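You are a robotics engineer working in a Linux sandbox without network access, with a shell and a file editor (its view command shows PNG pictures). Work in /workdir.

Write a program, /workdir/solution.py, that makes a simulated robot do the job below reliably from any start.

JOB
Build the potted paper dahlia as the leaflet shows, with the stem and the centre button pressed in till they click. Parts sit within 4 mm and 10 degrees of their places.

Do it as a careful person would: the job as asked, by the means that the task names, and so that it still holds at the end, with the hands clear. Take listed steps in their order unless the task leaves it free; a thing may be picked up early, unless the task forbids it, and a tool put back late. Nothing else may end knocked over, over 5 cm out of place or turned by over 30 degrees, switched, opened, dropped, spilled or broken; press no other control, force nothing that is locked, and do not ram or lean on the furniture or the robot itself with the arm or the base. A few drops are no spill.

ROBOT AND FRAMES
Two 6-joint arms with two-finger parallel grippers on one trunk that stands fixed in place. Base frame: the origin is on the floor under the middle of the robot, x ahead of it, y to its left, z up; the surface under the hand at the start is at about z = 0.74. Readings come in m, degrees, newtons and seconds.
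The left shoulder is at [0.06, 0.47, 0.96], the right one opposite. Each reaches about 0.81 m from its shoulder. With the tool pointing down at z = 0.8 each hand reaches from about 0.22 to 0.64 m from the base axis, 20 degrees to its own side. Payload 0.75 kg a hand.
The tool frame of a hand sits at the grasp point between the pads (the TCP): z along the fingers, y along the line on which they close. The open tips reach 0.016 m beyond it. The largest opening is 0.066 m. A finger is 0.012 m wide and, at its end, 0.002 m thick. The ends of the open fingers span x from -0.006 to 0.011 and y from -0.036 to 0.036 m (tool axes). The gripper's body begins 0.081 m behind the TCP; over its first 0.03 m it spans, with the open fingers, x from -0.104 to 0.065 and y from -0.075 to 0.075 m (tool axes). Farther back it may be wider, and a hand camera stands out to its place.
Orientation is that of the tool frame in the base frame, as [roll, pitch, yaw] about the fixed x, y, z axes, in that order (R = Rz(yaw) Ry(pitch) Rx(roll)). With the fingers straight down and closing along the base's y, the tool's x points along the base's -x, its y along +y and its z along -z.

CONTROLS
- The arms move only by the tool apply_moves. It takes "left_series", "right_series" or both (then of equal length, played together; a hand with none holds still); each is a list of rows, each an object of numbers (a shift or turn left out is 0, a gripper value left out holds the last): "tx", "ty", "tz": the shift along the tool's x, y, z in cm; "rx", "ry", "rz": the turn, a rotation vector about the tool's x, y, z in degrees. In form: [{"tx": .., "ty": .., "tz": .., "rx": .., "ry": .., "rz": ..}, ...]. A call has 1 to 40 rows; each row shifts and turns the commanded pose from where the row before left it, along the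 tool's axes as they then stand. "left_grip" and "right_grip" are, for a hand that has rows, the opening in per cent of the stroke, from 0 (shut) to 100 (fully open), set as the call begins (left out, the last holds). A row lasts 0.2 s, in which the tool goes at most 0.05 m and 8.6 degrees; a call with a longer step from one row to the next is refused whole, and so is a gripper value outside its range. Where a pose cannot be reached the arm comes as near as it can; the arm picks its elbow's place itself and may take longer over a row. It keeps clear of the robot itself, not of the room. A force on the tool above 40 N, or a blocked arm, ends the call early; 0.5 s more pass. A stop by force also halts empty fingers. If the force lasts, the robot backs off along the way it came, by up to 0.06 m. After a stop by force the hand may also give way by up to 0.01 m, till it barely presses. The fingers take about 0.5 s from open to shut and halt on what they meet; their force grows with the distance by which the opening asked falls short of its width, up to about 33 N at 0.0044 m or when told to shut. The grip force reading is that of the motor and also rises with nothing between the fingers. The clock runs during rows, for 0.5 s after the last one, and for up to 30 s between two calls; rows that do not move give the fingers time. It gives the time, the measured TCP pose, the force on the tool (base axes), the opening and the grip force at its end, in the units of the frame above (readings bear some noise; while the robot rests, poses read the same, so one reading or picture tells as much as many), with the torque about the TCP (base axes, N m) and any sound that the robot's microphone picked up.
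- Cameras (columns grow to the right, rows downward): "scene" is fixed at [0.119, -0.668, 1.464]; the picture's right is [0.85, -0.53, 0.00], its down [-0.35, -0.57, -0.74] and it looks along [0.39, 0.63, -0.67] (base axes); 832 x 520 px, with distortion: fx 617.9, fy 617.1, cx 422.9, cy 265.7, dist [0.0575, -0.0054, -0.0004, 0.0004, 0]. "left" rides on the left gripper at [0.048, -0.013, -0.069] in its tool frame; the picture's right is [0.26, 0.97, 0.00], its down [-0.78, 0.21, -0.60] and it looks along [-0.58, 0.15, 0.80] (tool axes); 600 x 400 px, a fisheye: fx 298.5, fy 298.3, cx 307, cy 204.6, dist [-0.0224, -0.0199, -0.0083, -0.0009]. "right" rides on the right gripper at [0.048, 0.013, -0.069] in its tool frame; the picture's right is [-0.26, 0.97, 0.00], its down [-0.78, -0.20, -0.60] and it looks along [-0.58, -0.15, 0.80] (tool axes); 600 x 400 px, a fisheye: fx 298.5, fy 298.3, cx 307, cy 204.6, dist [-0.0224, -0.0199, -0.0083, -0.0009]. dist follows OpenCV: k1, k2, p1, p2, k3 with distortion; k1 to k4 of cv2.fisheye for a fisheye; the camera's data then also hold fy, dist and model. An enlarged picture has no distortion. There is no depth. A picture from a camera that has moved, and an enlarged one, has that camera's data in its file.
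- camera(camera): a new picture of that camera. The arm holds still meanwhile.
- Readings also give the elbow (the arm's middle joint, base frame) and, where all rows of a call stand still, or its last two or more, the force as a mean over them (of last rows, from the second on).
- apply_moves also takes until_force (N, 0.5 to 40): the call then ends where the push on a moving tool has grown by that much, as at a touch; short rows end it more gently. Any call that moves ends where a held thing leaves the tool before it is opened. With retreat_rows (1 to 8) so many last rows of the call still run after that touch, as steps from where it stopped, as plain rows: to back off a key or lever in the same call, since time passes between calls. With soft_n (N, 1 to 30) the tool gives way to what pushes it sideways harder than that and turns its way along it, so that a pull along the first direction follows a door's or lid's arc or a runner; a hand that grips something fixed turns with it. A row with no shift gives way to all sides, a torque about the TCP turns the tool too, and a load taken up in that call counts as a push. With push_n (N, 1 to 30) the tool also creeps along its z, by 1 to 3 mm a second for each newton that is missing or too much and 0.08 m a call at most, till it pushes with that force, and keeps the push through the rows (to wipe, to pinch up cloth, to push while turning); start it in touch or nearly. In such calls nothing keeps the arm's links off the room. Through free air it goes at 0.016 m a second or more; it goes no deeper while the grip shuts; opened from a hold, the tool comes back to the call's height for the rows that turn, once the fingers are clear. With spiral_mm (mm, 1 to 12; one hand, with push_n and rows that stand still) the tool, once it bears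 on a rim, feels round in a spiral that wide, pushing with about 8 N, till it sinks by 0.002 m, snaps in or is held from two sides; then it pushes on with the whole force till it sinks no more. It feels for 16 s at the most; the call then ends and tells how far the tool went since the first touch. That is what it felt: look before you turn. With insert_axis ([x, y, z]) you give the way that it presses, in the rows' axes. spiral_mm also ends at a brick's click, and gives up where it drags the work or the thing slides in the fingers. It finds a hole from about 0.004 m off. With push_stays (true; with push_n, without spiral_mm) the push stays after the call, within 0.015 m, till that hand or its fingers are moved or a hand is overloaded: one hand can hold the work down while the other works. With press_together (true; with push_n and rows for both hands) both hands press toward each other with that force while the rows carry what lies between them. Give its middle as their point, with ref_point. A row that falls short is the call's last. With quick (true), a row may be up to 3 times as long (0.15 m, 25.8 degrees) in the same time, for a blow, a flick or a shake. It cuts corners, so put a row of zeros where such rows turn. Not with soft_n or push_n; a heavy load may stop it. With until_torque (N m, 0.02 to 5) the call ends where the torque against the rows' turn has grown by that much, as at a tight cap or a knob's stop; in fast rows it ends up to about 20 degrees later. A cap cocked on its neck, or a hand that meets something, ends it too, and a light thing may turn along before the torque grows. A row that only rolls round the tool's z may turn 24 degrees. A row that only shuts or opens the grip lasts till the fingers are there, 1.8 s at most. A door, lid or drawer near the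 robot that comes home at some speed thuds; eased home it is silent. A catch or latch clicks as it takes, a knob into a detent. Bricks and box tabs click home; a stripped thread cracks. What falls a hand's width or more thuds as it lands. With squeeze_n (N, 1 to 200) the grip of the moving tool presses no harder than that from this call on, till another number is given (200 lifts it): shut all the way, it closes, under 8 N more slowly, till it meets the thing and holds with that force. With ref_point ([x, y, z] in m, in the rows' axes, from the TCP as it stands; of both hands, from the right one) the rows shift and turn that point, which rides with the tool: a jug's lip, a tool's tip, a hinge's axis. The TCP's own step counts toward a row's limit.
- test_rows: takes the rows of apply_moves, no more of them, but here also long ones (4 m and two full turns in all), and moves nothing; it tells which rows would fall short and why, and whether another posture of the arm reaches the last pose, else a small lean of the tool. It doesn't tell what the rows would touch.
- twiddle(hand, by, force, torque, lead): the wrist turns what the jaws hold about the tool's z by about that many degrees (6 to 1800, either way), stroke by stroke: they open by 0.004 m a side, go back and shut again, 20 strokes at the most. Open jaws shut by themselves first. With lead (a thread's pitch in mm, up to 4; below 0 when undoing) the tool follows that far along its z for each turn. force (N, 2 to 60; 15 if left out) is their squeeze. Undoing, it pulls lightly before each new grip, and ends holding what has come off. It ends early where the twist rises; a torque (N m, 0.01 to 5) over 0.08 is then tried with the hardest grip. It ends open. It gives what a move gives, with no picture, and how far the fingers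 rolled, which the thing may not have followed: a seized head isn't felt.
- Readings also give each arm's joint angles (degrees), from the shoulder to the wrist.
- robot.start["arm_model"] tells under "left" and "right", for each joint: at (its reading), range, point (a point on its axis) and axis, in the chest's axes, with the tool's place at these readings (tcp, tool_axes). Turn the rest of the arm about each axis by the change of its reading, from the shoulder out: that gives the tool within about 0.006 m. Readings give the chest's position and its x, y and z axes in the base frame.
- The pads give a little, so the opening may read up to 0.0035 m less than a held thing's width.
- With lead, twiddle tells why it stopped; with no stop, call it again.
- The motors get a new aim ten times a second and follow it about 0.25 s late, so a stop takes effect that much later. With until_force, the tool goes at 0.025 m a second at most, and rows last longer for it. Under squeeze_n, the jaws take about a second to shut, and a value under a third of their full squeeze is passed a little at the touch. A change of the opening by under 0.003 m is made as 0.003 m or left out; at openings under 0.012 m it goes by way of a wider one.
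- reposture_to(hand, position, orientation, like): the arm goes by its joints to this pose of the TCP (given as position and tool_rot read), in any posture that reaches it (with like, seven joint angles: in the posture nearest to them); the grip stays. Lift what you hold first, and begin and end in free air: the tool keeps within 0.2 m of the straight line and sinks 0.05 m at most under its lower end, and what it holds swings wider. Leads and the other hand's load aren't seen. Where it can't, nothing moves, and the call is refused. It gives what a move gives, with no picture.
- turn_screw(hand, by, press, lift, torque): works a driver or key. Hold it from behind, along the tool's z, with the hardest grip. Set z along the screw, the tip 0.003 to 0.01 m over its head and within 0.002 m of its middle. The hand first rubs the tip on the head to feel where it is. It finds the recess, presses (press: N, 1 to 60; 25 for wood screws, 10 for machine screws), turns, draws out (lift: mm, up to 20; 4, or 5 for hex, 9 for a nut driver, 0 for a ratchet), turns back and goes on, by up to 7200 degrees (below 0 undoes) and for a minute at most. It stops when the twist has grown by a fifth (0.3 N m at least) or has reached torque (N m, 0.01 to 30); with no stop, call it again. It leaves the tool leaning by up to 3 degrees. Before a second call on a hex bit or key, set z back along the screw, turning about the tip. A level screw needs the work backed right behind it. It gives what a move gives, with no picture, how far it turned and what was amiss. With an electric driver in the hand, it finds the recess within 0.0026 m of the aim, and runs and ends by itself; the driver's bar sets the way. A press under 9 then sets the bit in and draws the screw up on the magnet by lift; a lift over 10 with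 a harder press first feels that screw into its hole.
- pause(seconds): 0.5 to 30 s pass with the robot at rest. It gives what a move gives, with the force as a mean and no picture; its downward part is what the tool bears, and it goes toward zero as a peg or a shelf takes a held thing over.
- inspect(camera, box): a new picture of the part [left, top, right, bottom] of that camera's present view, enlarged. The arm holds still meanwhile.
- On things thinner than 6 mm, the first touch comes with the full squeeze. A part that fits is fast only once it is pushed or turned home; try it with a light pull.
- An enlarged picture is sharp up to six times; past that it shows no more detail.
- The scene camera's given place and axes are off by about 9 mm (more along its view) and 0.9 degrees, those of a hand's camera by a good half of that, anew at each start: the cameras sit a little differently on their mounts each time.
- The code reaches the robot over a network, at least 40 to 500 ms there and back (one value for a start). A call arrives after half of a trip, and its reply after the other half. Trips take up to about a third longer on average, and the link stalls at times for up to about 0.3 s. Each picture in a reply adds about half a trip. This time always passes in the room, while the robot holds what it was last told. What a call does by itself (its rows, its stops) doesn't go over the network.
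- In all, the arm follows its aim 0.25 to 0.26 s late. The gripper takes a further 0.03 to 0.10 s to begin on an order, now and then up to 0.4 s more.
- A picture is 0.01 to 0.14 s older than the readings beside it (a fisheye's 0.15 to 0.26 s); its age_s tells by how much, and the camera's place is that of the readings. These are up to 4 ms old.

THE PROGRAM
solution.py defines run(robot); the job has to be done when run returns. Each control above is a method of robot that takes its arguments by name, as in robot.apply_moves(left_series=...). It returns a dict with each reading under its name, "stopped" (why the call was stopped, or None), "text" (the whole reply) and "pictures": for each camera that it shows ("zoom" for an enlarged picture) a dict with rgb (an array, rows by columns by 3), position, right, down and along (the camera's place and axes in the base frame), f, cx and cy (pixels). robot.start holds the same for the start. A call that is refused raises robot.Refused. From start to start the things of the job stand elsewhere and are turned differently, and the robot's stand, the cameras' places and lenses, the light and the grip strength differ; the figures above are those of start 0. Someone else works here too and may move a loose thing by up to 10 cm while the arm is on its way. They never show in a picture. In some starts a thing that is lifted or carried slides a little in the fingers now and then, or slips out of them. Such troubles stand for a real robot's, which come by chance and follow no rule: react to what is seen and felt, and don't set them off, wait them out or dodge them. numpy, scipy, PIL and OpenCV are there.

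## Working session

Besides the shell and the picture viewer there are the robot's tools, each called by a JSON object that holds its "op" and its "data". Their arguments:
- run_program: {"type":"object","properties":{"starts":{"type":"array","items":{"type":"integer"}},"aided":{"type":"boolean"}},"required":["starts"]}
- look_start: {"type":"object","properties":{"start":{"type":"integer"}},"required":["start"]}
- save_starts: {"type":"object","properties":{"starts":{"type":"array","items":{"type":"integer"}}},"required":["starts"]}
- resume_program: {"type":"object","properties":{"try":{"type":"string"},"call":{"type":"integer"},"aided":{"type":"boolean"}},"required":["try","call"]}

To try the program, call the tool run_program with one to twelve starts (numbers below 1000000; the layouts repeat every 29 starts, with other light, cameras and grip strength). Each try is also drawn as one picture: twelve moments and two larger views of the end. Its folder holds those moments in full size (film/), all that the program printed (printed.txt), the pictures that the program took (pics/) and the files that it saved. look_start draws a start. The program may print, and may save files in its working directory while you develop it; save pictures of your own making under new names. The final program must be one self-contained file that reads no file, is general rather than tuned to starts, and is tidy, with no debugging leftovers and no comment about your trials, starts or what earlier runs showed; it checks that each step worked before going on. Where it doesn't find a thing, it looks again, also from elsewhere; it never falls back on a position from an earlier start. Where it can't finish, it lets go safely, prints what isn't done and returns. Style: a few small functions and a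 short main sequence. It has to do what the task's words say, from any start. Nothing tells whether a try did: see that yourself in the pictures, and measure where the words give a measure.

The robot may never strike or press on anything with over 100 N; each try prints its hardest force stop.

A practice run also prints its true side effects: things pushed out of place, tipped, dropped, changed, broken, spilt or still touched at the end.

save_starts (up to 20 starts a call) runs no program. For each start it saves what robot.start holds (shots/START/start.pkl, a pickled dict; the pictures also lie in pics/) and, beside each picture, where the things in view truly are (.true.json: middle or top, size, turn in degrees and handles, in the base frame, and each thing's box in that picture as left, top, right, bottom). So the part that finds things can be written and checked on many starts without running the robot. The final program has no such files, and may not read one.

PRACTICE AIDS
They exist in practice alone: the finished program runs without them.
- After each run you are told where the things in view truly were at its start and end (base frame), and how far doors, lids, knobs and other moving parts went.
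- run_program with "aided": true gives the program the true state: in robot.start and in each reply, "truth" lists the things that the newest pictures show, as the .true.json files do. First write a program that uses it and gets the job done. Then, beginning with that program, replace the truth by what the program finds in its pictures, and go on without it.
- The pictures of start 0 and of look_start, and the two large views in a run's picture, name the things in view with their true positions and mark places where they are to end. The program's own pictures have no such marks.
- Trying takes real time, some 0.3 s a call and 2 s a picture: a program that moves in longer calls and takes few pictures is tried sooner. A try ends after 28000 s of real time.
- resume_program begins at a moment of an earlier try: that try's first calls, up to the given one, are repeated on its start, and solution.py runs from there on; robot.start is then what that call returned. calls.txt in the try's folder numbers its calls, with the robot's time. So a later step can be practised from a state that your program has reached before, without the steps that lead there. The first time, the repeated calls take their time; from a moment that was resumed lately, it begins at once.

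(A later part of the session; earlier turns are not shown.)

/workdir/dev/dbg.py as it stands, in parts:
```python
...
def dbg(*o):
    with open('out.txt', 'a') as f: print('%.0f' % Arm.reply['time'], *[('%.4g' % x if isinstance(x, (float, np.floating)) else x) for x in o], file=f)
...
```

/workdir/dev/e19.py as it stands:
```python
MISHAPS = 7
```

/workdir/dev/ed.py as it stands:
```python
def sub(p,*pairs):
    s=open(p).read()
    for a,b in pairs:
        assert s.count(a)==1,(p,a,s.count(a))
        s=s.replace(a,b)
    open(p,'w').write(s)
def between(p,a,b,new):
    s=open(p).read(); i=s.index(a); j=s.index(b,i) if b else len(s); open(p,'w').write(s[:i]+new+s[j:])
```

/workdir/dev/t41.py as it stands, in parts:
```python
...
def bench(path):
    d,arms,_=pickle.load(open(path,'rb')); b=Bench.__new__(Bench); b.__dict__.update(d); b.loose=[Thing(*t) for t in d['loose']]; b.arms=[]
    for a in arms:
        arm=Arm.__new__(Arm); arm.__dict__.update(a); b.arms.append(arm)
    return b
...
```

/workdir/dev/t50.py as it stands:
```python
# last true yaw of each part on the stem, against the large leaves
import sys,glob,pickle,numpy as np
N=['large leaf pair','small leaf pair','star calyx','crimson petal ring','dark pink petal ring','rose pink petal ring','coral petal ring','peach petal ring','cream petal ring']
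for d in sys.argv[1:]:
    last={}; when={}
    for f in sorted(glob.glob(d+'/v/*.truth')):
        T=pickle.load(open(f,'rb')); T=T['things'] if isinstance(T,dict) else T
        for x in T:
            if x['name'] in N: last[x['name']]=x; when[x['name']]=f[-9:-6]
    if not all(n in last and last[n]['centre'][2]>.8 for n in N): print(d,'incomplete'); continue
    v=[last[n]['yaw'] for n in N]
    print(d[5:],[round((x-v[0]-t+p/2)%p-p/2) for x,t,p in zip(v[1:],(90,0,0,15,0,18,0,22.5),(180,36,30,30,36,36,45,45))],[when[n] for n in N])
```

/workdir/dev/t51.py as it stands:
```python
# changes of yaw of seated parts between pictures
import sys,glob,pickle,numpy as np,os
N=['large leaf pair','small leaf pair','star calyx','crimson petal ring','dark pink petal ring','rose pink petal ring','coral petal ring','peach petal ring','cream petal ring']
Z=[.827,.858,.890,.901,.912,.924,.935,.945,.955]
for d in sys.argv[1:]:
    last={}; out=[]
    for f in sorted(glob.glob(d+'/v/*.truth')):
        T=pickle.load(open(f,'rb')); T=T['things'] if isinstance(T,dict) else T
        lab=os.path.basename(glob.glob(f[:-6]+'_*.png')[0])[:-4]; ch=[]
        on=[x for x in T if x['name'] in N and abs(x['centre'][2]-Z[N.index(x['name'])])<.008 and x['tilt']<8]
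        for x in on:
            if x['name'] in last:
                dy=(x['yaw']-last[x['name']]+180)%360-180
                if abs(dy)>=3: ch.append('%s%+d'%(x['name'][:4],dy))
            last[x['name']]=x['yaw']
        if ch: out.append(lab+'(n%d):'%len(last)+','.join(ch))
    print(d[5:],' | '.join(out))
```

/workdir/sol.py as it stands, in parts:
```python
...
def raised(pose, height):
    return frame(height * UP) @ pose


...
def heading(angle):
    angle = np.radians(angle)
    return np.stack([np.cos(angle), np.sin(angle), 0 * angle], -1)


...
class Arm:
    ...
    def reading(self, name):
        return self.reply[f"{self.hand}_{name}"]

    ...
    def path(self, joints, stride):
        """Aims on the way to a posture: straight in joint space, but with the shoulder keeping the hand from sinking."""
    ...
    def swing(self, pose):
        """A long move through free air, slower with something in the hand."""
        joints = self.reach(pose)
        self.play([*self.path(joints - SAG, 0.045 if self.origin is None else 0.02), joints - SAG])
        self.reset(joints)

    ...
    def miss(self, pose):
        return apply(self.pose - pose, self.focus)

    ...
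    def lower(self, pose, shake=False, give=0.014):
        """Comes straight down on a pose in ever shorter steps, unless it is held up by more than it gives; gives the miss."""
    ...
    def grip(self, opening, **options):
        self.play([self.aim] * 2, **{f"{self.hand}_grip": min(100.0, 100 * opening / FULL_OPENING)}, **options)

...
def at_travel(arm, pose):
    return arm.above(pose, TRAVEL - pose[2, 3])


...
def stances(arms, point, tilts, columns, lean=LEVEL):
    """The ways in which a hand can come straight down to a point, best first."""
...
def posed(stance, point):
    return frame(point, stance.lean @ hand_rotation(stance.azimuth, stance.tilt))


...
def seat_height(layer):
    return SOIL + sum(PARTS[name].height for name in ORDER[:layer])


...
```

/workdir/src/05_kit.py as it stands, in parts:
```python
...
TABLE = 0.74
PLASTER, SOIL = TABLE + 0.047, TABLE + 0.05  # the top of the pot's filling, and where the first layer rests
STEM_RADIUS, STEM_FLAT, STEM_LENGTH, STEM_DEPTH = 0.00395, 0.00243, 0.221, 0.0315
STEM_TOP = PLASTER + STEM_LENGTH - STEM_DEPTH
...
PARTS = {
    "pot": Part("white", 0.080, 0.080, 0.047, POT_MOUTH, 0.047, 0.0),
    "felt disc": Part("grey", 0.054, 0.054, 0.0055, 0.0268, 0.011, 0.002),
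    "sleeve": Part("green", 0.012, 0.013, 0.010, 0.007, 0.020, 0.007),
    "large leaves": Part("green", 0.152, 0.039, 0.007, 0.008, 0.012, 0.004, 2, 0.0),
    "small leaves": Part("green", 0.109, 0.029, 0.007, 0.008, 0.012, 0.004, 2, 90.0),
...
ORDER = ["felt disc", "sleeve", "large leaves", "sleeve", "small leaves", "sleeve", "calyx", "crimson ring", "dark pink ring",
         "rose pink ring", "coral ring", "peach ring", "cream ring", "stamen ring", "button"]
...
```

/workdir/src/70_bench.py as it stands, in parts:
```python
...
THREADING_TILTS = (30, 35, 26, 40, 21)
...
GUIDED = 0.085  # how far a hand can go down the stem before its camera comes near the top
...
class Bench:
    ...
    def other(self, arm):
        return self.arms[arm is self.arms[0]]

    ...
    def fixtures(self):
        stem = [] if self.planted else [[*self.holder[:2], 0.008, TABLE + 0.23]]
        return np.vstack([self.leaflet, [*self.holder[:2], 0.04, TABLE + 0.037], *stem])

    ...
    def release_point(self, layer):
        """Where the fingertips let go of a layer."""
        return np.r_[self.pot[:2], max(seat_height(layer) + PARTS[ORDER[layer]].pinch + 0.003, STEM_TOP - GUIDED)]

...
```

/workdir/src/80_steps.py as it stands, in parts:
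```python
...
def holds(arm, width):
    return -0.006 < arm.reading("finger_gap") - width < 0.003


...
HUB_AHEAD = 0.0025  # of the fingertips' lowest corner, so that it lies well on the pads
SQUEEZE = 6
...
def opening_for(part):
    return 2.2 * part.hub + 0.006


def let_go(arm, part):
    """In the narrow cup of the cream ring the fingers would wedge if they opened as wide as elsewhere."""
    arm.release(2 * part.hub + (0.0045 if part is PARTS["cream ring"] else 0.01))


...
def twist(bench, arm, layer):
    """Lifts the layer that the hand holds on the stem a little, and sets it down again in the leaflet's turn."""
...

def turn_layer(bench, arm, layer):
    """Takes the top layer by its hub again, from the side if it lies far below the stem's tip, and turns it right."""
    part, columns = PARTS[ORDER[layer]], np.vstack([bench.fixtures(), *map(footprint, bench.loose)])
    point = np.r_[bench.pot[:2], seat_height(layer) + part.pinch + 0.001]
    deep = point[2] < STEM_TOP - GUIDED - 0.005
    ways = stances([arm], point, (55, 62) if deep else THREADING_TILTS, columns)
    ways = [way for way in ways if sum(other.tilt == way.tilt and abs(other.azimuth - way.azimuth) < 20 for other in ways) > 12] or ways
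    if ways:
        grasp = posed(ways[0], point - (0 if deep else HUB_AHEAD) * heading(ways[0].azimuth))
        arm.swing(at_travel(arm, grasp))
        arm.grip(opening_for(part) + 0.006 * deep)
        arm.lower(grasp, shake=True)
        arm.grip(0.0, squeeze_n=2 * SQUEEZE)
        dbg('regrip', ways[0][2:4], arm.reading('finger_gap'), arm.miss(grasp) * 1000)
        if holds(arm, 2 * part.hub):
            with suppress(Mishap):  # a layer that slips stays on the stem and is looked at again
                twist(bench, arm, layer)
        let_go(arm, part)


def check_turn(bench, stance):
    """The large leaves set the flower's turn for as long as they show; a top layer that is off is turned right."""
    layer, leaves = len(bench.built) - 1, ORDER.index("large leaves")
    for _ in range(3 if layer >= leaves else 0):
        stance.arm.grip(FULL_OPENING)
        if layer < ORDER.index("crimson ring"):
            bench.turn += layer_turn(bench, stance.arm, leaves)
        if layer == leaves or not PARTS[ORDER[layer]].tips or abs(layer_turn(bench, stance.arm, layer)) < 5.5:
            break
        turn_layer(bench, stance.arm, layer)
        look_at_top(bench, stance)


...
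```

```bash
cd /workdir && python - <<'P'
import sys; sys.path.insert(0,'dev')
from ed import *
sub('src/05_kit.py',('TABLE + 0.047, TABLE + 0.05 ','TABLE + 0.047, TABLE + 0.049 '))
sub('src/70_bench.py',('PARTS[ORDER[layer]].pinch + 0.003,','PARTS[ORDER[layer]].pinch + 0.004,'))
between('src/80_steps.py','def turn_layer','def check_turn','''def turn_layer(bench, arm, layer):
    """Takes the top layer by its hub again, from the side if it lies far below the stem's tip, and turns it right."""
    part, columns = PARTS[ORDER[layer]], np.vstack([bench.fixtures(), *map(footprint, bench.loose)])
    point = np.r_[bench.pot[:2], seat_height(layer) + part.pinch + 0.001]
    deep = point[2] < STEM_TOP - GUIDED - 0.005
    ways = stances([arm], point, (55, 62) if deep else THREADING_TILTS, columns)
    ways = [way for way in ways if sum(other.tilt == way.tilt and abs(other.azimuth - way.azimuth) < 20 for other in ways) > 12] or ways
    if not ways:
        return
    grasp = posed(ways[0], point - (0 if deep else HUB_AHEAD) * heading(ways[0].azimuth))
    arm.swing(at_travel(arm, grasp))
    with suppress(Mishap):  # a layer that slips stays on the stem and is looked at again
        for deeper in (0.0, 0.002):
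            arm.grip(opening_for(part) + 0.006 * deep)
            arm.lower(raised(grasp, -deeper), shake=True)
            arm.grip(0.0, squeeze_n=2 * SQUEEZE)
            dbg('regrip', ways[0][2:4], arm.reading('finger_gap'), arm.miss(grasp) * 1000)
            if holds(arm, 2 * part.hub):
                twist(bench, arm, layer)
                break
    let_go(arm, part)


''')
sub('src/80_steps.py',('range(3 if layer >= leaves else 0)','range(5 if layer >= leaves else 0)'),('layer)) < 5.5:','layer)) < 5:'))
P
grep -n SOIL src/*.py; dev/build.sh dev/dbg.py dev/e19.py
```

```text
src/05_kit.py:4:PLASTER, SOIL = TABLE + 0.047, TABLE + 0.049  # the top of the pot's filling, and where the first layer rests
src/60_plan.py:38:    low, high = arm.solve(pose, slack), arm.solve(raised(pose, 0.05 if pose[2, 3] < SOIL + 0.1 else 1.01 - pose[2, 3]), slack)
src/60_plan.py:80:    return SOIL + sum(PARTS[name].height for name in ORDER[:layer])
src/70_bench.py:113:        hubs += round_things(self.views, self.pot, 0.11, np.arange(SOIL + 0.004, self.stack + 0.04, 0.005))
src/70_bench.py:143:        columns, top = [[*self.pot[:2], 0.046, TABLE + 0.05], [*self.pot[:2], 0.008, STEM_TOP]], SOIL
```

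{"op": "run_program", "data": {"starts": [87,89,95,96,97,98,100,101,102,103,105,106], "aided": true}}

```text
start 87: the program ran to its end; ended at 2160 s after 1586 calls; force stops 0; side effects: none; picture: runs/039_start87/film.png
truly, at the start (base frame, m): weighted clay pot middle [0.351, -0.052, 0.765], turned -2.0 degrees; felt soil disc middle [0.247, -0.132, 0.745], turned 86.0 degrees; stem sleeve middle [0.457, 0.013, 0.75], turned -96.0 degrees; large leaf pair middle [0.528, 0.186, 0.746], turned 98.0 degrees; stem sleeve middle [0.548, -0.19, 0.75], turned 26.0 degrees; small leaf pair middle [0.447, -0.303, 0.746], turned -60.0 degrees; stem sleeve middle [0.431, 0.137, 0.75], turned 134.0 degrees; star calyx middle [0.284, 0.098, 0.746], turned -65.0 degrees; crimson petal ring middle [0.257, 0.244, 0.745], turned 74.0 degrees; dark pink petal ring middle [0.595, -0.333, 0.746], turned -95.0 degrees; rose pink petal ring middle [0.242, -0.28, 0.748], turned -51.0 degrees; coral petal ring middle [0.43, 0.212, 0.749], turned -1.0 degrees; peach petal ring middle [0.472, -0.137, 0.749], turned 12.0 degrees; cream petal ring middle [0.376, 0.116, 0.749], turned -10.0 degrees; stamen ring middle [0.255, -0.017, 0.745], turned -139.0 degrees; flower stem middle [0.529, 0.032, 0.858], turned 12.0 degrees
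truly, at the end (base frame, m): weighted clay pot middle [0.352, -0.053, 0.765], turned -2.0 degrees; felt soil disc middle [0.352, -0.053, 0.795], turned 52.0 degrees; stem sleeve middle [0.352, -0.053, 0.874], turned -156.0 degrees; large leaf pair middle [0.352, -0.052, 0.827], turned 81.0 degrees; small leaf pair middle [0.352, -0.052, 0.858], turned -9.0 degrees; stem sleeve middle [0.352, -0.052, 0.843], turned 145.0 degrees; crimson petal ring middle [0.352, -0.052, 0.901], turned 113.0 degrees; dark pink petal ring middle [0.352, -0.052, 0.912], turned -55.0 degrees; rose pink petal ring middle [0.352, -0.052, 0.924], turned -100.0 degrees; coral petal ring middle [0.352, -0.052, 0.935], turned -7.0 degrees; peach petal ring middle [0.352, -0.052, 0.945], turned 36.0 degrees; cream petal ring middle [0.352, -0.052, 0.955], turned 9.0 degrees; stamen ring middle [0.352, -0.052, 0.961], turned -116.0 degrees; flower stem middle [0.352, -0.053, 0.866], turned -16.0 degrees; centre button middle [0.352, -0.053, 0.978], turned 72.0 degrees; blue mould lid middle [0.545, -0.44, 0.747], turned -88.0 degrees
The dahlia is built.

start 89: the program ran to its end; ended at 2229 s after 1738 calls; force stops 0; side effects: none; picture: runs/039_start89/film.png
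truly, at the start (base frame, m): weighted clay pot middle [0.509, 0.08, 0.765], turned 152.0 degrees; felt soil disc middle [0.324, -0.068, 0.745], turned -105.0 degrees; stem sleeve middle [0.318, 0.073, 0.75], turned -15.0 degrees; large leaf pair middle [0.475, 0.186, 0.746], turned 5.0 degrees; stem sleeve middle [0.299, 0.162, 0.75], turned 168.0 degrees; small leaf pair middle [0.469, -0.155, 0.746], turned -122.0 degrees; stem sleeve middle [0.354, 0.026, 0.75], turned -41.0 degrees; star calyx middle [0.607, 0.278, 0.746], turned -97.0 degrees; crimson petal ring middle [0.344, 0.32, 0.745], turned -101.0 degrees; dark pink petal ring middle [0.61, -0.178, 0.746], turned 134.0 degrees; rose pink petal ring middle [0.341, -0.178, 0.748], turned -28.0 degrees; coral petal ring middle [0.498, 0.292, 0.749], turned 83.0 degrees; peach petal ring middle [0.581, -0.048, 0.749], turned 8.0 degrees; cream petal ring middle [0.617, 0.052, 0.749], turned -164.0 degrees; stamen ring middle [0.48, -0.058, 0.745], turned 177.0 degrees; flower stem middle [0.633, 0.142, 0.858], turned -22.0 degrees
truly, at the end (base frame, m): weighted clay pot middle [0.508, 0.079, 0.765], turned 154.0 degrees; felt soil disc middle [0.507, 0.079, 0.795], turned -69.0 degrees; stem sleeve middle [0.507, 0.079, 0.811], turned 23.0 degrees; large leaf pair middle [0.507, 0.079, 0.827], turned 31.0 degrees; small leaf pair middle [0.507, 0.079, 0.858], turned -59.0 degrees; star calyx middle [0.507, 0.077, 0.89], turned -114.0 degrees; crimson petal ring middle [0.508, 0.08, 0.901], turned -58.0 degrees; dark pink petal ring middle [0.508, 0.08, 0.912], turned -163.0 degrees; rose pink petal ring middle [0.508, 0.079, 0.924], turned -5.0 degrees; coral petal ring middle [0.508, 0.08, 0.935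], turned 88.0 degrees; peach petal ring middle [0.508, 0.079, 0.945], turned 79.0 degrees; cream petal ring middle [0.508, 0.079, 0.955], turned 100.0 degrees; stamen ring middle [0.508, 0.08, 0.961], turned 174.0 degrees; flower stem middle [0.508, 0.079, 0.866], turned -29.0 degrees; centre button middle [0.508, 0.079, 0.978], turned -35.0 degrees
The dahlia is built.

start 95: the program ran to its end; ended at 4149 s after 3218 calls; force stops 0; side effects: none; picture: runs/039_start95/film.png
truly, at the start (base frame, m): weighted clay pot middle [0.38, 0.092, 0.765], turned 6.0 degrees; felt soil disc middle [0.371, -0.028, 0.745], turned -114.0 degrees; stem sleeve middle [0.473, 0.078, 0.75], turned -79.0 degrees; large leaf pair middle [0.622, 0.278, 0.746], turned -102.0 degrees; stem sleeve middle [0.302, 0.038, 0.75], turned 82.0 degrees; small leaf pair middle [0.5, -0.161, 0.746], turned -97.0 degrees; stem sleeve middle [0.298, -0.027, 0.75], turned -159.0 degrees; star calyx middle [0.523, 0.272, 0.746], turned 102.0 degrees; crimson petal ring middle [0.362, 0.319, 0.745], turned -103.0 degrees; dark pink petal ring middle [0.61, -0.141, 0.746], turned 10.0 degrees; rose pink petal ring middle [0.346, -0.16, 0.748], turned -47.0 degrees; coral petal ring middle [0.502, 0.379, 0.749], turned -177.0 degrees; peach petal ring middle [0.487, -0.006, 0.749], turned -87.0 degrees; cream petal ring middle [0.501, 0.139, 0.749], turned -156.0 degrees; stamen ring middle [0.568, 0.039, 0.745], turned 165.0 degrees; flower stem middle [0.673, 0.145, 0.858], turned -12.0 degrees
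truly, at the end (base frame, m): weighted clay pot middle [0.381, 0.091, 0.765], turned 6.0 degrees; felt soil disc middle [0.381, 0.09, 0.795], turned -131.0 degrees; stem sleeve middle [0.381, 0.09, 0.874], turned -46.0 degrees; large leaf pair middle [0.381, 0.09, 0.827], turned -114.0 degrees; stem sleeve middle [0.381, 0.09, 0.811], turned 126.0 degrees; small leaf pair middle [0.381, 0.09, 0.858], turned -26.0 degrees; stem sleeve middle [0.381, 0.09, 0.843], turned -173.0 degrees; crimson petal ring middle [0.381, 0.09, 0.901], turned -86.0 degrees; dark pink petal ring middle [0.381, 0.09, 0.912], turned 20.0 degrees; rose pink petal ring middle [0.381, 0.09, 0.924], turned -6.0 degrees; coral petal ring middle [0.381, 0.09, 0.935], turned -166.0 degrees; peach petal ring middle [0.381, 0.09, 0.945], turned -116.0 degrees; cream petal ring middle [0.381, 0.09, 0.955], turned -138.0 degrees; stamen ring middle [0.381, 0.09, 0.961], turned 156.0 degrees; flower stem middle [0.381, 0.091, 0.866], turned -35.0 degrees; centre button middle [0.381, 0.091, 0.978], turned 177.0 degrees
Starting over, because the fingers missed the sleeve.
Starting over, because a part does not go on the stem.
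Starting over, because a part does not go on the stem.
Starting over, because a part does not go on the stem.
Starting over, because a part does not go on the stem.
Starting over, because a part does not go on the stem.
The dahlia is built.

start 96: the program ran to its end; ended at 1815 s after 1593 calls; force stops 0; side effects: none; picture: runs/039_start96/film.png
truly, at the start (base frame, m): weighted clay pot middle [0.445, -0.025, 0.765], turned -90.0 degrees; felt soil disc middle [0.403, 0.094, 0.745], turned -108.0 degrees; stem sleeve middle [0.538, -0.048, 0.75], turned 10.0 degrees; large leaf pair middle [0.539, 0.172, 0.746], turned 0.0 degrees; stem sleeve middle [0.56, -0.013, 0.75], turned 124.0 degrees; small leaf pair middle [0.477, -0.346, 0.746], turned 71.0 degrees; stem sleeve middle [0.533, -0.09, 0.75], turned -81.0 degrees; star calyx middle [0.3, -0.014, 0.746], turned 104.0 degrees; crimson petal ring middle [0.352, 0.212, 0.745], turned -92.0 degrees; dark pink petal ring middle [0.631, -0.315, 0.746], turned -5.0 degrees; rose pink petal ring middle [0.284, -0.262, 0.748], turned 22.0 degrees; coral petal ring middle [0.5, 0.267, 0.749], turned -6.0 degrees; peach petal ring middle [0.507, -0.188, 0.749], turned -16.0 degrees; cream petal ring middle [0.492, 0.081, 0.749], turned -90.0 degrees; stamen ring middle [0.392, -0.264, 0.745], turned 164.0 degrees; flower stem middle [0.576, 0.065, 0.858], turned -1.0 degrees
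truly, at the end (base frame, m): weighted clay pot middle [0.446, -0.024, 0.765], turned -90.0 degrees; felt soil disc middle [0.445, -0.024, 0.795], turned -117.0 degrees; stem sleeve middle [0.446, -0.024, 0.843], turned 5.0 degrees; large leaf pair middle [0.446, -0.024, 0.827], turned -15.0 degrees; stem sleeve middle [0.446, -0.025, 0.874], turned 124.0 degrees; small leaf pair middle [0.446, -0.025, 0.858], turned 76.0 degrees; stem sleeve middle [0.445, -0.025, 0.811], turned -131.0 degrees; star calyx middle [0.445, -0.022, 0.89], turned 98.0 degrees; crimson petal ring middle [0.446, -0.025, 0.901], turned -75.0 degrees; dark pink petal ring middle [0.446, -0.025, 0.912], turned 31.0 degrees; rose pink petal ring middle [0.446, -0.025, 0.924], turned -14.0 degrees; coral petal ring middle [0.446, -0.025, 0.935], turned 1.0 degrees; peach petal ring middle [0.446, -0.025, 0.945], turned -17.0 degrees; cream petal ring middle [0.446, -0.025, 0.955], turned -82.0 degrees; stamen ring middle [0.445, -0.024, 0.961], turned -152.0 degrees; flower stem middle [0.446, -0.024, 0.866], turned -19.0 degrees
The dahlia is built.

start 97: the program ran to its end; ended at 2643 s after 2038 calls; force stops 0; side effects: dh stamens on the floor; picture: runs/039_start97/film.png
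truly, at the start (base frame, m): weighted clay pot middle [0.494, 0.061, 0.765], turned -91.0 degrees; felt soil disc middle [0.401, 0.107, 0.745], turned -165.0 degrees; stem sleeve middle [0.292, 0.024, 0.75], turned 104.0 degrees; large leaf pair middle [0.647, 0.253, 0.746], turned 106.0 degrees; stem sleeve middle [0.377, -0.041, 0.75], turned 92.0 degrees; small leaf pair middle [0.464, -0.171, 0.746], turned -98.0 degrees; stem sleeve middle [0.331, 0.033, 0.75], turned -142.0 degrees; star calyx middle [0.394, 0.196, 0.746], turned 6.0 degrees; crimson petal ring middle [0.374, 0.312, 0.745], turned -91.0 degrees; dark pink petal ring middle [0.575, -0.193, 0.746], turned -71.0 degrees; rose pink petal ring middle [0.365, -0.165, 0.748], turned -68.0 degrees; coral petal ring middle [0.512, 0.235, 0.749], turned 143.0 degrees; peach petal ring middle [0.443, -0.049, 0.749], turned 93.0 degrees; cream petal ring middle [0.594, 0.049, 0.749], turned -82.0 degrees; stamen ring middle [0.325, -0.268, 0.745], turned 81.0 degrees; flower stem middle [0.618, 0.13, 0.858], turned -3.0 degrees
truly, at the end (base frame, m): weighted clay pot middle [0.493, 0.058, 0.765], turned -92.0 degrees; felt soil disc middle [0.493, 0.059, 0.795], turned 174.0 degrees; stem sleeve middle [0.493, 0.058, 0.874], turned 139.0 degrees; large leaf pair middle [0.493, 0.058, 0.827], turned 142.0 degrees; stem sleeve middle [0.493, 0.058, 0.811], turned 97.0 degrees; small leaf pair middle [0.493, 0.058, 0.858], turned -128.0 degrees; stem sleeve middle [0.494, 0.058, 0.843], turned -89.0 degrees; crimson petal ring middle [0.493, 0.058, 0.901], turned -67.0 degrees; dark pink petal ring middle [0.493, 0.058, 0.912], turned -84.0 degrees; rose pink petal ring middle [0.493, 0.058,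 0.924], turned -37.0 degrees; coral petal ring middle [0.493, 0.058, 0.935], turned 160.0 degrees; peach petal ring middle [0.494, 0.058, 0.945], turned 99.0 degrees; cream petal ring middle [0.493, 0.058, 0.955], turned -148.0 degrees; flower stem middle [0.493, 0.058, 0.866], turned 0.0 degrees; centre button middle [0.535, 0.329, 0.749], turned -49.0 degrees
Starting over, because the right arm was stopped.
Starting over, because the stamen ring is not to be seen.
Starting over, because the stamen ring is not to be seen.
Starting over, because the stamen ring is not to be seen.
Starting over, because the stamen ring is not to be seen.
Starting over, because the stamen ring is not to be seen.
Starting over, because the stamen ring is not to be seen.
Not done: stamen ring, button.

start 98: the program ran to its end; ended at 1891 s after 1678 calls; force stops 0; side effects: none; picture: runs/039_start98/film.png
truly, at the start (base frame, m): weighted clay pot middle [0.454, 0.099, 0.765], turned -14.0 degrees; felt soil disc middle [0.295, -0.104, 0.745], turned -1.0 degrees; stem sleeve middle [0.353, -0.034, 0.75], turned 21.0 degrees; large leaf pair middle [0.599, 0.289, 0.746], turned 1.0 degrees; stem sleeve middle [0.432, -0.009, 0.75], turned 162.0 degrees; small leaf pair middle [0.398, -0.157, 0.746], turned -92.0 degrees; stem sleeve middle [0.332, 0.051, 0.75], turned 152.0 degrees; star calyx middle [0.27, 0.11, 0.746], turned -165.0 degrees; crimson petal ring middle [0.307, 0.269, 0.745], turned -94.0 degrees; dark pink petal ring middle [0.526, -0.204, 0.746], turned 99.0 degrees; rose pink petal ring middle [0.277, -0.273, 0.748], turned 108.0 degrees; coral petal ring middle [0.455, 0.292, 0.749], turned 98.0 degrees; peach petal ring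 middle [0.543, -0.008, 0.749], turned 86.0 degrees; cream petal ring middle [0.599, 0.193, 0.749], turned 16.0 degrees; stamen ring middle [0.245, -0.005, 0.745], turned -36.0 degrees; flower stem middle [0.56, 0.11, 0.858], turned 17.0 degrees
truly, at the end (base frame, m): weighted clay pot middle [0.454, 0.099, 0.765], turned -13.0 degrees; felt soil disc middle [0.453, 0.099, 0.795], turned 15.0 degrees; stem sleeve middle [0.454, 0.099, 0.843], turned 15.0 degrees; large leaf pair middle [0.454, 0.099, 0.827], turned 30.0 degrees; stem sleeve middle [0.454, 0.099, 0.811], turned 9.0 degrees; small leaf pair middle [0.454, 0.099, 0.858], turned -58.0 degrees; stem sleeve middle [0.454, 0.099, 0.874], turned -171.0 degrees; star calyx middle [0.453, 0.097, 0.89], turned -113.0 degrees; crimson petal ring middle [0.454, 0.099, 0.901], turned -58.0 degrees; dark pink petal ring middle [0.454, 0.099, 0.912], turned 162.0 degrees; rose pink petal ring middle [0.453, 0.099, 0.924], turned 66.0 degrees; coral petal ring middle [0.454, 0.099, 0.935], turned 50.0 degrees; peach petal ring middle [0.454, 0.099, 0.945], turned 73.0 degrees; cream petal ring middle [0.454, 0.099, 0.955], turned 8.0 degrees; stamen ring middle [0.454, 0.099, 0.961], turned 21.0 degrees; flower stem middle [0.454, 0.099, 0.866], turned 5.0 degrees
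Starting over, because the felt disc is not in its place.
The dahlia is built.

start 100: the program ran to its end; ended at 1803 s after 1529 calls; force stops 0; side effects: none; picture: runs/039_start100/film.png
truly, at the start (base frame, m): weighted clay pot middle [0.477, 0.074, 0.765], turned -104.0 degrees; felt soil disc middle [0.302, 0.202, 0.745], turned 168.0 degrees; stem sleeve middle [0.3, -0.111, 0.75], turned 167.0 degrees; large leaf pair middle [0.603, 0.363, 0.746], turned 37.0 degrees; stem sleeve middle [0.568, 0.038, 0.75], turned 39.0 degrees; small leaf pair middle [0.404, -0.202, 0.746], turned -89.0 degrees; stem sleeve middle [0.383, 0.02, 0.75], turned 83.0 degrees; star calyx middle [0.575, 0.234, 0.746], turned -119.0 degrees; crimson petal ring middle [0.287, 0.322, 0.745], turned -89.0 degrees; dark pink petal ring middle [0.575, -0.189, 0.746], turned -14.0 degrees; rose pink petal ring middle [0.311, -0.197, 0.748], turned 103.0 degrees; coral petal ring middle [0.442, 0.317, 0.749], turned -89.0 degrees; peach petal ring middle [0.515, -0.052, 0.749], turned -32.0 degrees; cream petal ring middle [0.452, 0.203, 0.749], turned -143.0 degrees; stamen ring middle [0.605, -0.004, 0.745], turned 126.0 degrees; flower stem middle [0.609, 0.127, 0.858], turned 3.0 degrees
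truly, at the end (base frame, m): weighted clay pot middle [0.477, 0.074, 0.765], turned -105.0 degrees; felt soil disc middle [0.476, 0.074, 0.795], turned -158.0 degrees; stem sleeve middle [0.477, 0.074, 0.811], turned 165.0 degrees; large leaf pair middle [0.476, 0.074, 0.827], turned -30.0 degrees; stem sleeve middle [0.477, 0.074, 0.874], turned 79.0 degrees; small leaf pair middle [0.477, 0.074, 0.858], turned -120.0 degrees; star calyx middle [0.475, 0.072, 0.89], turned -138.0 degrees; crimson petal ring middle [0.477, 0.074, 0.901], turned -61.0 degrees; dark pink petal ring middle [0.477, 0.074, 0.912], turned 45.0 degrees; rose pink petal ring middle [0.477, 0.073, 0.924], turned 116.0 degrees; coral petal ring middle [0.477, 0.074, 0.935], turned -85.0 degrees; peach petal ring middle [0.477, 0.074, 0.945], turned -75.0 degrees; cream petal ring middle [0.477, 0.074, 0.955], turned -145.0 degrees; stamen ring middle [0.477, 0.074, 0.961], turned 125.0 degrees; flower stem middle [0.477, 0.074, 0.866], turned 5.0 degrees; centre button middle [0.477, 0.074, 0.978], turned -17.0 degrees
The dahlia is built.

start 101: the program ran to its end; ended at 1933 s after 1652 calls; force stops 0; side effects: none; picture: runs/039_start101/film.png
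truly, at the start (base frame, m): weighted clay pot middle [0.46, -0.068, 0.765], turned -85.0 degrees; felt soil disc middle [0.329, -0.143, 0.745], turned -137.0 degrees; stem sleeve middle [0.297, -0.207, 0.75], turned 144.0 degrees; large leaf pair middle [0.583, 0.167, 0.746], turned -103.0 degrees; stem sleeve middle [0.572, 0.051, 0.75], turned -12.0 degrees; small leaf pair middle [0.413, -0.225, 0.746], turned -94.0 degrees; stem sleeve middle [0.464, -0.144, 0.75], turned -64.0 degrees; star calyx middle [0.35, 0.033, 0.746], turned -170.0 degrees; crimson petal ring middle [0.304, 0.156, 0.745], turned 15.0 degrees; dark pink petal ring middle [0.523, -0.331, 0.746], turned -160.0 degrees; rose pink petal ring middle [0.278, -0.336, 0.748], turned 95.0 degrees; coral petal ring middle [0.465, 0.167, 0.749], turned 53.0 degrees; peach petal ring middle [0.592, -0.191, 0.749], turned 42.0 degrees; cream petal ring middle [0.466, 0.054, 0.749], turned 49.0 degrees; stamen ring middle [0.49, -0.204, 0.745], turned 95.0 degrees; flower stem middle [0.584, -0.008, 0.858], turned 31.0 degrees
truly, at the end (base frame, m): weighted clay pot middle [0.461, -0.068, 0.765], turned -85.0 degrees; felt soil disc middle [0.461, -0.068, 0.795], turned -174.0 degrees; stem sleeve middle [0.461, -0.068, 0.811], turned 94.0 degrees; large leaf pair middle [0.461, -0.068, 0.827], turned -77.0 degrees; stem sleeve middle [0.46, -0.068, 0.874], turned 1.0 degrees; small leaf pair middle [0.461, -0.068, 0.858], turned -165.0 degrees; stem sleeve middle [0.461, -0.068, 0.843], turned -138.0 degrees; star calyx middle [0.458, -0.068, 0.89], turned 176.0 degrees; crimson petal ring middle [0.46, -0.068, 0.901], turned -16.0 degrees; dark pink petal ring middle [0.46, -0.068, 0.912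], turned -152.0 degrees; rose pink petal ring middle [0.46, -0.068, 0.924], turned 67.0 degrees; coral petal ring middle [0.46, -0.068, 0.935], turned 14.0 degrees; peach petal ring middle [0.46, -0.068, 0.945], turned 59.0 degrees; cream petal ring middle [0.461, -0.068, 0.955], turned 81.0 degrees; stamen ring middle [0.461, -0.068, 0.961], turned 97.0 degrees; flower stem middle [0.461, -0.068, 0.866], turned 21.0 degrees
Starting over, because the large leaves is not in its place.
The dahlia is built.

start 102: the program ran to its end; ended at 2169 s after 1769 calls; force stops 0; side effects: none; picture: runs/039_start102/film.png
truly, at the start (base frame, m): weighted clay pot middle [0.492, 0.077, 0.765], turned -95.0 degrees; felt soil disc middle [0.448, -0.037, 0.745], turned -113.0 degrees; stem sleeve middle [0.556, 0.167, 0.75], turned -51.0 degrees; large leaf pair middle [0.633, 0.287, 0.746], turned -80.0 degrees; stem sleeve middle [0.394, 0.194, 0.75], turned -97.0 degrees; small leaf pair middle [0.464, -0.156, 0.746], turned -67.0 degrees; stem sleeve middle [0.4, 0.101, 0.75], turned 16.0 degrees; star calyx middle [0.311, 0.188, 0.746], turned -109.0 degrees; crimson petal ring middle [0.339, 0.336, 0.745], turned -90.0 degrees; dark pink petal ring middle [0.624, -0.168, 0.746], turned 28.0 degrees; rose pink petal ring middle [0.342, -0.212, 0.748], turned -5.0 degrees; coral petal ring middle [0.485, 0.308, 0.749], turned -116.0 degrees; peach petal ring middle [0.33, 0.019, 0.749], turned 90.0 degrees; cream petal ring middle [0.491, 0.174, 0.749], turned -157.0 degrees; stamen ring middle [0.535, -0.044, 0.745], turned 50.0 degrees; flower stem middle [0.64, 0.064, 0.858], turned 11.0 degrees
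truly, at the end (base frame, m): weighted clay pot middle [0.492, 0.075, 0.765], turned -95.0 degrees; felt soil disc middle [0.493, 0.075, 0.795], turned -101.0 degrees; stem sleeve middle [0.492, 0.075, 0.811], turned -34.0 degrees; large leaf pair middle [0.492, 0.075, 0.827], turned -105.0 degrees; small leaf pair middle [0.493, 0.075, 0.858], turned -14.0 degrees; stem sleeve middle [0.492, 0.075, 0.843], turned -15.0 degrees; crimson petal ring middle [0.492, 0.076, 0.901], turned -72.0 degrees; dark pink petal ring middle [0.492, 0.076, 0.912], turned 37.0 degrees; rose pink petal ring middle [0.492, 0.076, 0.924], turned 42.0 degrees; coral petal ring middle [0.492, 0.076, 0.935], turned -155.0 degrees; peach petal ring middle [0.492, 0.076, 0.945], turned 118.0 degrees; cream petal ring middle [0.492, 0.076, 0.955], turned -137.0 degrees; stamen ring middle [0.492, 0.076, 0.961], turned 37.0 degrees; flower stem middle [0.492, 0.075, 0.866], turned 5.0 degrees; centre button middle [0.492, 0.075, 0.978], turned -55.0 degrees
The dahlia is built.

start 103: the program ran to its end; ended at 2105 s after 1789 calls; force stops 0; side effects: none; picture: runs/039_start103/film.png
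truly, at the start (base frame, m): weighted clay pot middle [0.445, 0.125, 0.765], turned -90.0 degrees; felt soil disc middle [0.295, 0.091, 0.745], turned 179.0 degrees; stem sleeve middle [0.376, 0.171, 0.75], turned -13.0 degrees; large leaf pair middle [0.592, 0.316, 0.746], turned 120.0 degrees; stem sleeve middle [0.272, 0.147, 0.75], turned -116.0 degrees; small leaf pair middle [0.601, -0.04, 0.746], turned -96.0 degrees; stem sleeve middle [0.458, -0.041, 0.75], turned 128.0 degrees; star calyx middle [0.559, 0.096, 0.746], turned 83.0 degrees; crimson petal ring middle [0.291, 0.375, 0.745], turned -87.0 degrees; dark pink petal ring middle [0.498, -0.145, 0.746], turned -103.0 degrees; rose pink petal ring middle [0.266, -0.032, 0.748], turned 91.0 degrees; coral petal ring middle [0.445, 0.404, 0.749], turned -17.0 degrees; peach petal ring middle [0.527, 0.008, 0.749], turned -3.0 degrees; cream petal ring middle [0.451, 0.295, 0.749], turned 83.0 degrees; stamen ring middle [0.465, -0.001, 0.745], turned 180.0 degrees; flower stem middle [0.626, 0.183, 0.858], turned 0.0 degrees
truly, at the end (base frame, m): weighted clay pot middle [0.446, 0.125, 0.765], turned -89.0 degrees; felt soil disc middle [0.447, 0.124, 0.795], turned -139.0 degrees; stem sleeve middle [0.446, 0.124, 0.843], turned -33.0 degrees; large leaf pair middle [0.446, 0.125, 0.827], turned 90.0 degrees; small leaf pair middle [0.446, 0.124, 0.858], turned -1.0 degrees; stem sleeve middle [0.446, 0.125, 0.874], turned 115.0 degrees; star calyx middle [0.444, 0.124, 0.89], turned -162.0 degrees; crimson petal ring middle [0.446, 0.125, 0.901], turned -60.0 degrees; dark pink petal ring middle [0.446, 0.124, 0.912], turned -76.0 degrees; rose pink petal ring middle [0.446, 0.124, 0.924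], turned 125.0 degrees; coral petal ring middle [0.446, 0.124, 0.935], turned -72.0 degrees; peach petal ring middle [0.446, 0.124, 0.945], turned 45.0 degrees; cream petal ring middle [0.446, 0.125, 0.955], turned 71.0 degrees; stamen ring middle [0.446, 0.124, 0.961], turned 145.0 degrees; flower stem middle [0.446, 0.125, 0.866], turned -12.0 degrees; centre button middle [0.446, 0.125, 0.978], turned -108.0 degrees
The dahlia is built.

start 105: the program ran to its end; ended at 2004 s after 1556 calls; force stops 0; side effects: none; picture: runs/039_start105/film.png
truly, at the start (base frame, m): weighted clay pot middle [0.461, 0.056, 0.765], turned -80.0 degrees; felt soil disc middle [0.332, -0.092, 0.745], turned 124.0 degrees; stem sleeve middle [0.429, -0.086, 0.75], turned -52.0 degrees; large leaf pair middle [0.595, 0.244, 0.746], turned -92.0 degrees; stem sleeve middle [0.517, 0.168, 0.75], turned 46.0 degrees; small leaf pair middle [0.405, -0.226, 0.746], turned -101.0 degrees; stem sleeve middle [0.293, -0.015, 0.75], turned -12.0 degrees; star calyx middle [0.336, 0.145, 0.746], turned -103.0 degrees; crimson petal ring middle [0.291, 0.259, 0.745], turned -93.0 degrees; dark pink petal ring middle [0.519, -0.233, 0.746], turned 115.0 degrees; rose pink petal ring middle [0.278, -0.202, 0.748], turned -18.0 degrees; coral petal ring middle [0.478, 0.263, 0.749], turned 101.0 degrees; peach petal ring middle [0.598, -0.071, 0.749], turned -103.0 degrees; cream petal ring middle [0.304, 0.068, 0.749], turned -101.0 degrees; stamen ring middle [0.299, -0.289, 0.745], turned -19.0 degrees; flower stem middle [0.582, 0.078, 0.858], turned -11.0 degrees
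truly, at the end (base frame, m): weighted clay pot middle [0.461, 0.056, 0.765], turned -81.0 degrees; felt soil disc middle [0.461, 0.056, 0.795], turned 142.0 degrees; stem sleeve middle [0.462, 0.056, 0.811], turned -22.0 degrees; large leaf pair middle [0.461, 0.056, 0.827], turned -111.0 degrees; stem sleeve middle [0.461, 0.056, 0.874], turned 37.0 degrees; small leaf pair middle [0.462, 0.056, 0.858], turned -22.0 degrees; stem sleeve middle [0.461, 0.056, 0.843], turned 16.0 degrees; crimson petal ring middle [0.462, 0.056, 0.901], turned -50.0 degrees; dark pink petal ring middle [0.461, 0.056, 0.912], turned 173.0 degrees; rose pink petal ring middle [0.461, 0.056, 0.924], turned -39.0 degrees; coral petal ring middle [0.461, 0.056, 0.935], turned 53.0 degrees; peach petal ring middle [0.461, 0.056, 0.945], turned -112.0 degrees; cream petal ring middle [0.461, 0.056, 0.955], turned -84.0 degrees; stamen ring middle [0.461, 0.056, 0.961], turned -25.0 degrees; flower stem middle [0.461, 0.056, 0.866], turned -30.0 degrees; centre button middle [0.461, 0.056, 0.978], turned -97.0 degrees
The dahlia is built.

start 106: the program ran to its end; ended at 1191 s after 793 calls; force stops 0; side effects: none; picture: runs/039_start106/film.png
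truly, at the start (base frame, m): weighted clay pot middle [0.365, 0.005, 0.765], turned 94.0 degrees; felt soil disc middle [0.211, -0.026, 0.745], turned -91.0 degrees; stem sleeve middle [0.406, -0.163, 0.75], turned 0.0 degrees; large leaf pair middle [0.553, 0.21, 0.746], turned -84.0 degrees; stem sleeve middle [0.262, -0.073, 0.75], turned 7.0 degrees; small leaf pair middle [0.292, -0.121, 0.746], turned 1.0 degrees; stem sleeve middle [0.494, -0.073, 0.75], turned 31.0 degrees; star calyx middle [0.208, 0.066, 0.746], turned -13.0 degrees; crimson petal ring middle [0.254, 0.236, 0.745], turned -86.0 degrees; dark pink petal ring middle [0.496, -0.19, 0.746], turned -175.0 degrees; rose pink petal ring middle [0.244, -0.252, 0.748], turned 167.0 degrees; coral petal ring middle [0.443, 0.296, 0.749], turned -109.0 degrees; peach petal ring middle [0.501, -0.006, 0.749], turned -99.0 degrees; cream petal ring middle [0.317, 0.116, 0.749], turned -114.0 degrees; stamen ring middle [0.273, -0.002, 0.745], turned 6.0 degrees; flower stem middle [0.481, 0.099, 0.858], turned 4.0 degrees
truly, at the end (base frame, m): weighted clay pot middle [0.365, 0.005, 0.765], turned 94.0 degrees; felt soil disc middle [0.191, -0.083, 0.745], turned -85.0 degrees; stem sleeve middle [0.406, -0.163, 0.75], turned 0.0 degrees; large leaf pair middle [0.553, 0.21, 0.746], turned -84.0 degrees; stem sleeve middle [0.262, -0.073, 0.75], turned 7.0 degrees; small leaf pair middle [0.292, -0.121, 0.746], turned 1.0 degrees; stem sleeve middle [0.494, -0.073, 0.75], turned 31.0 degrees; star calyx middle [0.208, 0.066, 0.746], turned -13.0 degrees; crimson petal ring middle [0.254, 0.236, 0.745], turned -86.0 degrees; dark pink petal ring middle [0.496, -0.19, 0.746], turned -175.0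 degrees; rose pink petal ring middle [0.244, -0.252, 0.748], turned 167.0 degrees; coral petal ring middle [0.443, 0.296, 0.749], turned -109.0 degrees; peach petal ring middle [0.501, -0.006, 0.749], turned -99.0 degrees; cream petal ring middle [0.317, 0.116, 0.749], turned -114.0 degrees; stamen ring middle [0.255, 0.031, 0.745], turned 13.0 degrees; flower stem middle [0.365, 0.005, 0.866], turned -7.0 degrees
Starting over, because the felt disc is not in its place.
Starting over, because a part is not held as it should be.
Starting over, because a part is not held as it should be.
Starting over, because the felt disc is not to be seen.
Starting over, because the felt disc is not to be seen.
Starting over, because the felt disc is not to be seen.
Starting over, because the felt disc is not to be seen.
Not done: felt disc, sleeve, large leaves, sleeve, small leaves, sleeve, calyx, crimson ring, dark pink ring, rose pink ring, coral ring, peach ring, cream ring, stamen ring, button.
```

```bash
cd /workdir; python dev/t50.py runs/039* | cut -c1-60; python dev/t51.py runs/039*; for d in runs/039*; do echo $d $(grep -c gate $d/out.txt) $(awk '/planted/{exit} /entry/{printf $3" "}' $d/out.txt) $(grep -E 'planted|pressed' $d/out.txt | cut -d' ' -f2,3) '|' $(grep release $d/out.txt | tail -1); done
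```

```text
039_start100 [0, 0, -1, 0, 2, 0, 0, -2] ['133', '133', '133'
039_start101 [2, 1, 1, 0, 0, 1, 1, 0] ['157', '157', '157', 
039_start102 [1, 4, 3, 7, 3, 4, -2, -10] ['156', '156', '156
039_start103 [-1, 0, 0, -1, -1, 0, 0, 4] ['149', '149', '149
039_start105 [-2, 0, 1, -1, 0, 1, -2, 2] ['133', '133', '133
runs/039_start106 incomplete
039_start87 [0, -1, 2, -1, -1, 2, 0, -4] ['139', '139', '139
039_start89 [1, 0, 1, 1, 0, 3, 4, 2] ['148', '148', '148', '
039_start95 [-2, -3, -2, -1, 0, 2, -2, 0] ['362', '362', '36
039_start96 [1, 5, 0, 1, 1, -2, -2, 0] ['141', '141', '141',
039_start97 [0, -1, 1, -1, 1, 0, 2, 2] ['163', '163', '163',
039_start98 [2, 1, 1, -4, 0, 2, -3, 0] ['159', '159', '159',
039_start100 
039_start101 
039_start102 117_top(n7):cora+14
039_start103 
039_start105 
039_start106 
039_start87 079_top(n3):star-8
039_start89 105_seated(n6):rose+9 | 106_top(n6):rose-14 | 137_seated(n9):crea+5
039_start95 117_top(n2):smal-11
039_start96 130_seated(n9):crea+10 | 131_top(n9):crea-4
039_start97 
039_start98 077_seated(n2):smal+3 | 078_top(n2):smal-6
runs/039_start100 2 True planted False pressed True | 1793 release True 0 [ 1.39 0.58 -0.03]
runs/039_start101 0 True planted False pressed True | 1923 release True 0 [ 0.92 0.76 -1.2 ]
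runs/039_start102 0 True planted False pressed True | 2157 release True 0 [ 1.98 0.05 -0.84]
runs/039_start103 2 True planted True | 2094 release True 0 [-1.07 0.04 -2.26]
runs/039_start105 6 False True planted True | 1991 release True 0 [1.99 1.84 1.67]
runs/039_start106 0 True planted False pressed True |
runs/039_start87 0 True planted False pressed True pressed True | 2113 release False 0 [ 0.49 -4.12 -10.46]
runs/039_start89 0 True planted True | 2218 release True 0 [1.49 0.53 0.33]
runs/039_start95 0 True planted False pressed True | 4138 release True 0 [ 1.3 -0.6 -1.54]
runs/039_start96 0 True planted True | 1803 release True 0 [-0.07 -0.03 -1.07]
runs/039_start97 2 True planted True | 2069 release True -0.3723 [-0.58 -0.09 0.19]
runs/039_start98 0 True planted True | 1880 release True 0 [ 1.92 -0.07 -3.88]
```

```bash
cd /workdir && grep -v '^   ' runs/039_start106/out.txt | sed -n '/planted/,$p' | cut -c1-190 | head -40; grep -B12 -A1 'MISHAP the right' runs/039_start97/out.txt | cut -c1-170
```

```text
191 planted False [  0.61  -2.31 -40.77]
214 023_top shows 1.439 off [-0.9  1.9  0. ]
237 REPLY None snap
237 pressed True [-1.01 -1.24  0.13]
241 === relocate stamen ring right 91.01 30 1.766 [0.26 0.03 0.75] 97 30
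271 024_hover name stamen ring shows 2.105 off [ 0.52 -0.8   0.19] T TRUE stamen [273  -2 745] yaw 6.0 tilt 0
281 gripped 0.0223 [-0.93  0.46 -0.39]
285 025_hold shows 1.916 through 1.457 moved [-0.94  0.41  0.86] at [ 6.56  0.1  -6.27] T TRUE stamen [271  -6 783] yaw 7.0 tilt 1
317 === thread felt disc right 153.9 30 85.82 30 1.099 0.0125
322 026_top shows 1.453 off [ 1.6 -2.5  0. ]
343 027_hover name felt disc shows 0.2325 off [-7.15 -3.99 -1.43] T TRUE felt [196 -86 745] yaw -92.0 tilt 0
343 MISHAP the felt disc is not in its place
436 survey [0.37 0.   0.79] [0.49 0.1  0.74] 
436 leaning felt disc [199.48 -88.17 751.89] [0.55 2.41 0.  ] 1.097 1.137 1.142 14
436 side [497.38 -78.03 747.  ] [11.49 13.29] 85.76 15
436 side [264.62 -75.82 747.  ] [11.92 12.08] 89.76 16
436 side [ 408.41 -168.28  747.  ] [11.29 13.11] 72.37 13
436 parts lost [] built 0 []
436 === thread felt disc right 161.9 35 85.68 35 1.744 0.3458
477 046_top shows 1.459 off [ 1.  -1.1  0. ]
497 047_hover name felt disc shows 1.761 off [-0.52 -1.01 -2.13] T TRUE felt [196 -86 745] yaw -92.0 tilt 0
508 gripped 0.0504 [0.84 1.2  0.59]
512 048_hold shows 0.5906 through 0.2065 moved [-2.47  1.18 -4.22] at [ 7.01 -0.89 -0.28] T TRUE felt [196 -87 781] yaw -87.0 tilt 36
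512 MISHAP a part is not held as it should be
628 survey [0.37 0.   0.79] [0.49 0.1  0.74] 
628 leaning felt disc [199.31 -88.22 751.9 ] [0.29 2.64 0.  ] 1.074 1.097 1.158 14
628 side [497.25 -78.14 747.  ] [11.28 13.34] 79.28 15
628 side [264.47 -75.83 747.  ] [11.82 11.9 ] -156.4 16
628 side [ 408.2  -167.96  747.  ] [11.05 13.08] 77.44 13
628 parts lost [] built 0 []
628 === thread felt disc right 162 35 85.7 35 1.753 0.3458
669 067_top shows 1.449 off [ 1.2 -1.2  0. ]
690 068_hover name felt disc shows 1.778 off [ 0.28 -0.76 -1.63] T TRUE felt [196 -86 745] yaw -86.0 tilt 0
701 gripped 0.0497 [ 0.79 -0.04  0.59]
704 069_hold shows 0.5498 through 0.2719 moved [-2.78  0.49 -4.99] at [ 6.93 -0.41  0.63] T TRUE felt [196 -88 779] yaw -88.0 tilt 34
704 MISHAP a part is not held as it should be
821 survey [0.37 0.   0.79] [0.49 0.1  0.74] 
821 side [497.24 -78.05 747.  ] [11.46 13.33] 85.16 15
821 side [264.45 -76.19 747.  ] [12.   12.65] 47.22 16
821 side [ 408.4  -167.99  747.  ] [10.94 13.43] 84.15 13
1727 132_seated name cream ring turn 165 off -19.15 T TRUE peach [493  58 945] yaw 99.0 tilt 0
1755 regrip (np.float64(42.865884398107184), 40) 0.0068 [0.15 0.24 4.88]
1763 regrip (np.float64(42.865884398107184), 40) 0.0068 [-0.57 -0.16 -1.24]
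1781 133_top shows 1.462 off [ 0.2 -0.2  0. ]
1782 134_seated name cream ring turn 165 off -21 T TRUE peach [494  58 945] yaw 99.0 tilt 0
1810 regrip (np.float64(42.84213393504476), 40) 0.0068 [-0.86  0.37  0.56]
1816 regrip (np.float64(42.84213393504476), 40) 0.0065 [-1.3  -0.31 -1.26]
1833 135_top shows 1.456 off [-0.1  0.2  0. ]
1854 136_hover name stamen ring shows 2.126 off [0.78 2.35 1.02] T TRUE stamen [ 325 -268  745] yaw 81.0 tilt 0
1864 gripped 0.0224 [-0.26 -0.17 -0.03]
1868 137_hold shows 2.032 through 1.439 moved [-0.25  0.46  0.46] at [ 7.54  0.07 -4.1 ] T TRUE stamen [ 326 -268  785] yaw 81.0 tilt 0
1873 REPLY stopped in row 4 (right hand): the held thing left the tool; the commanded pose is now the measured one thud
1874 MISHAP the right arm was stopped
1956 survey [0.49 0.06 0.79] [0.61 0.13 0.74] 
```

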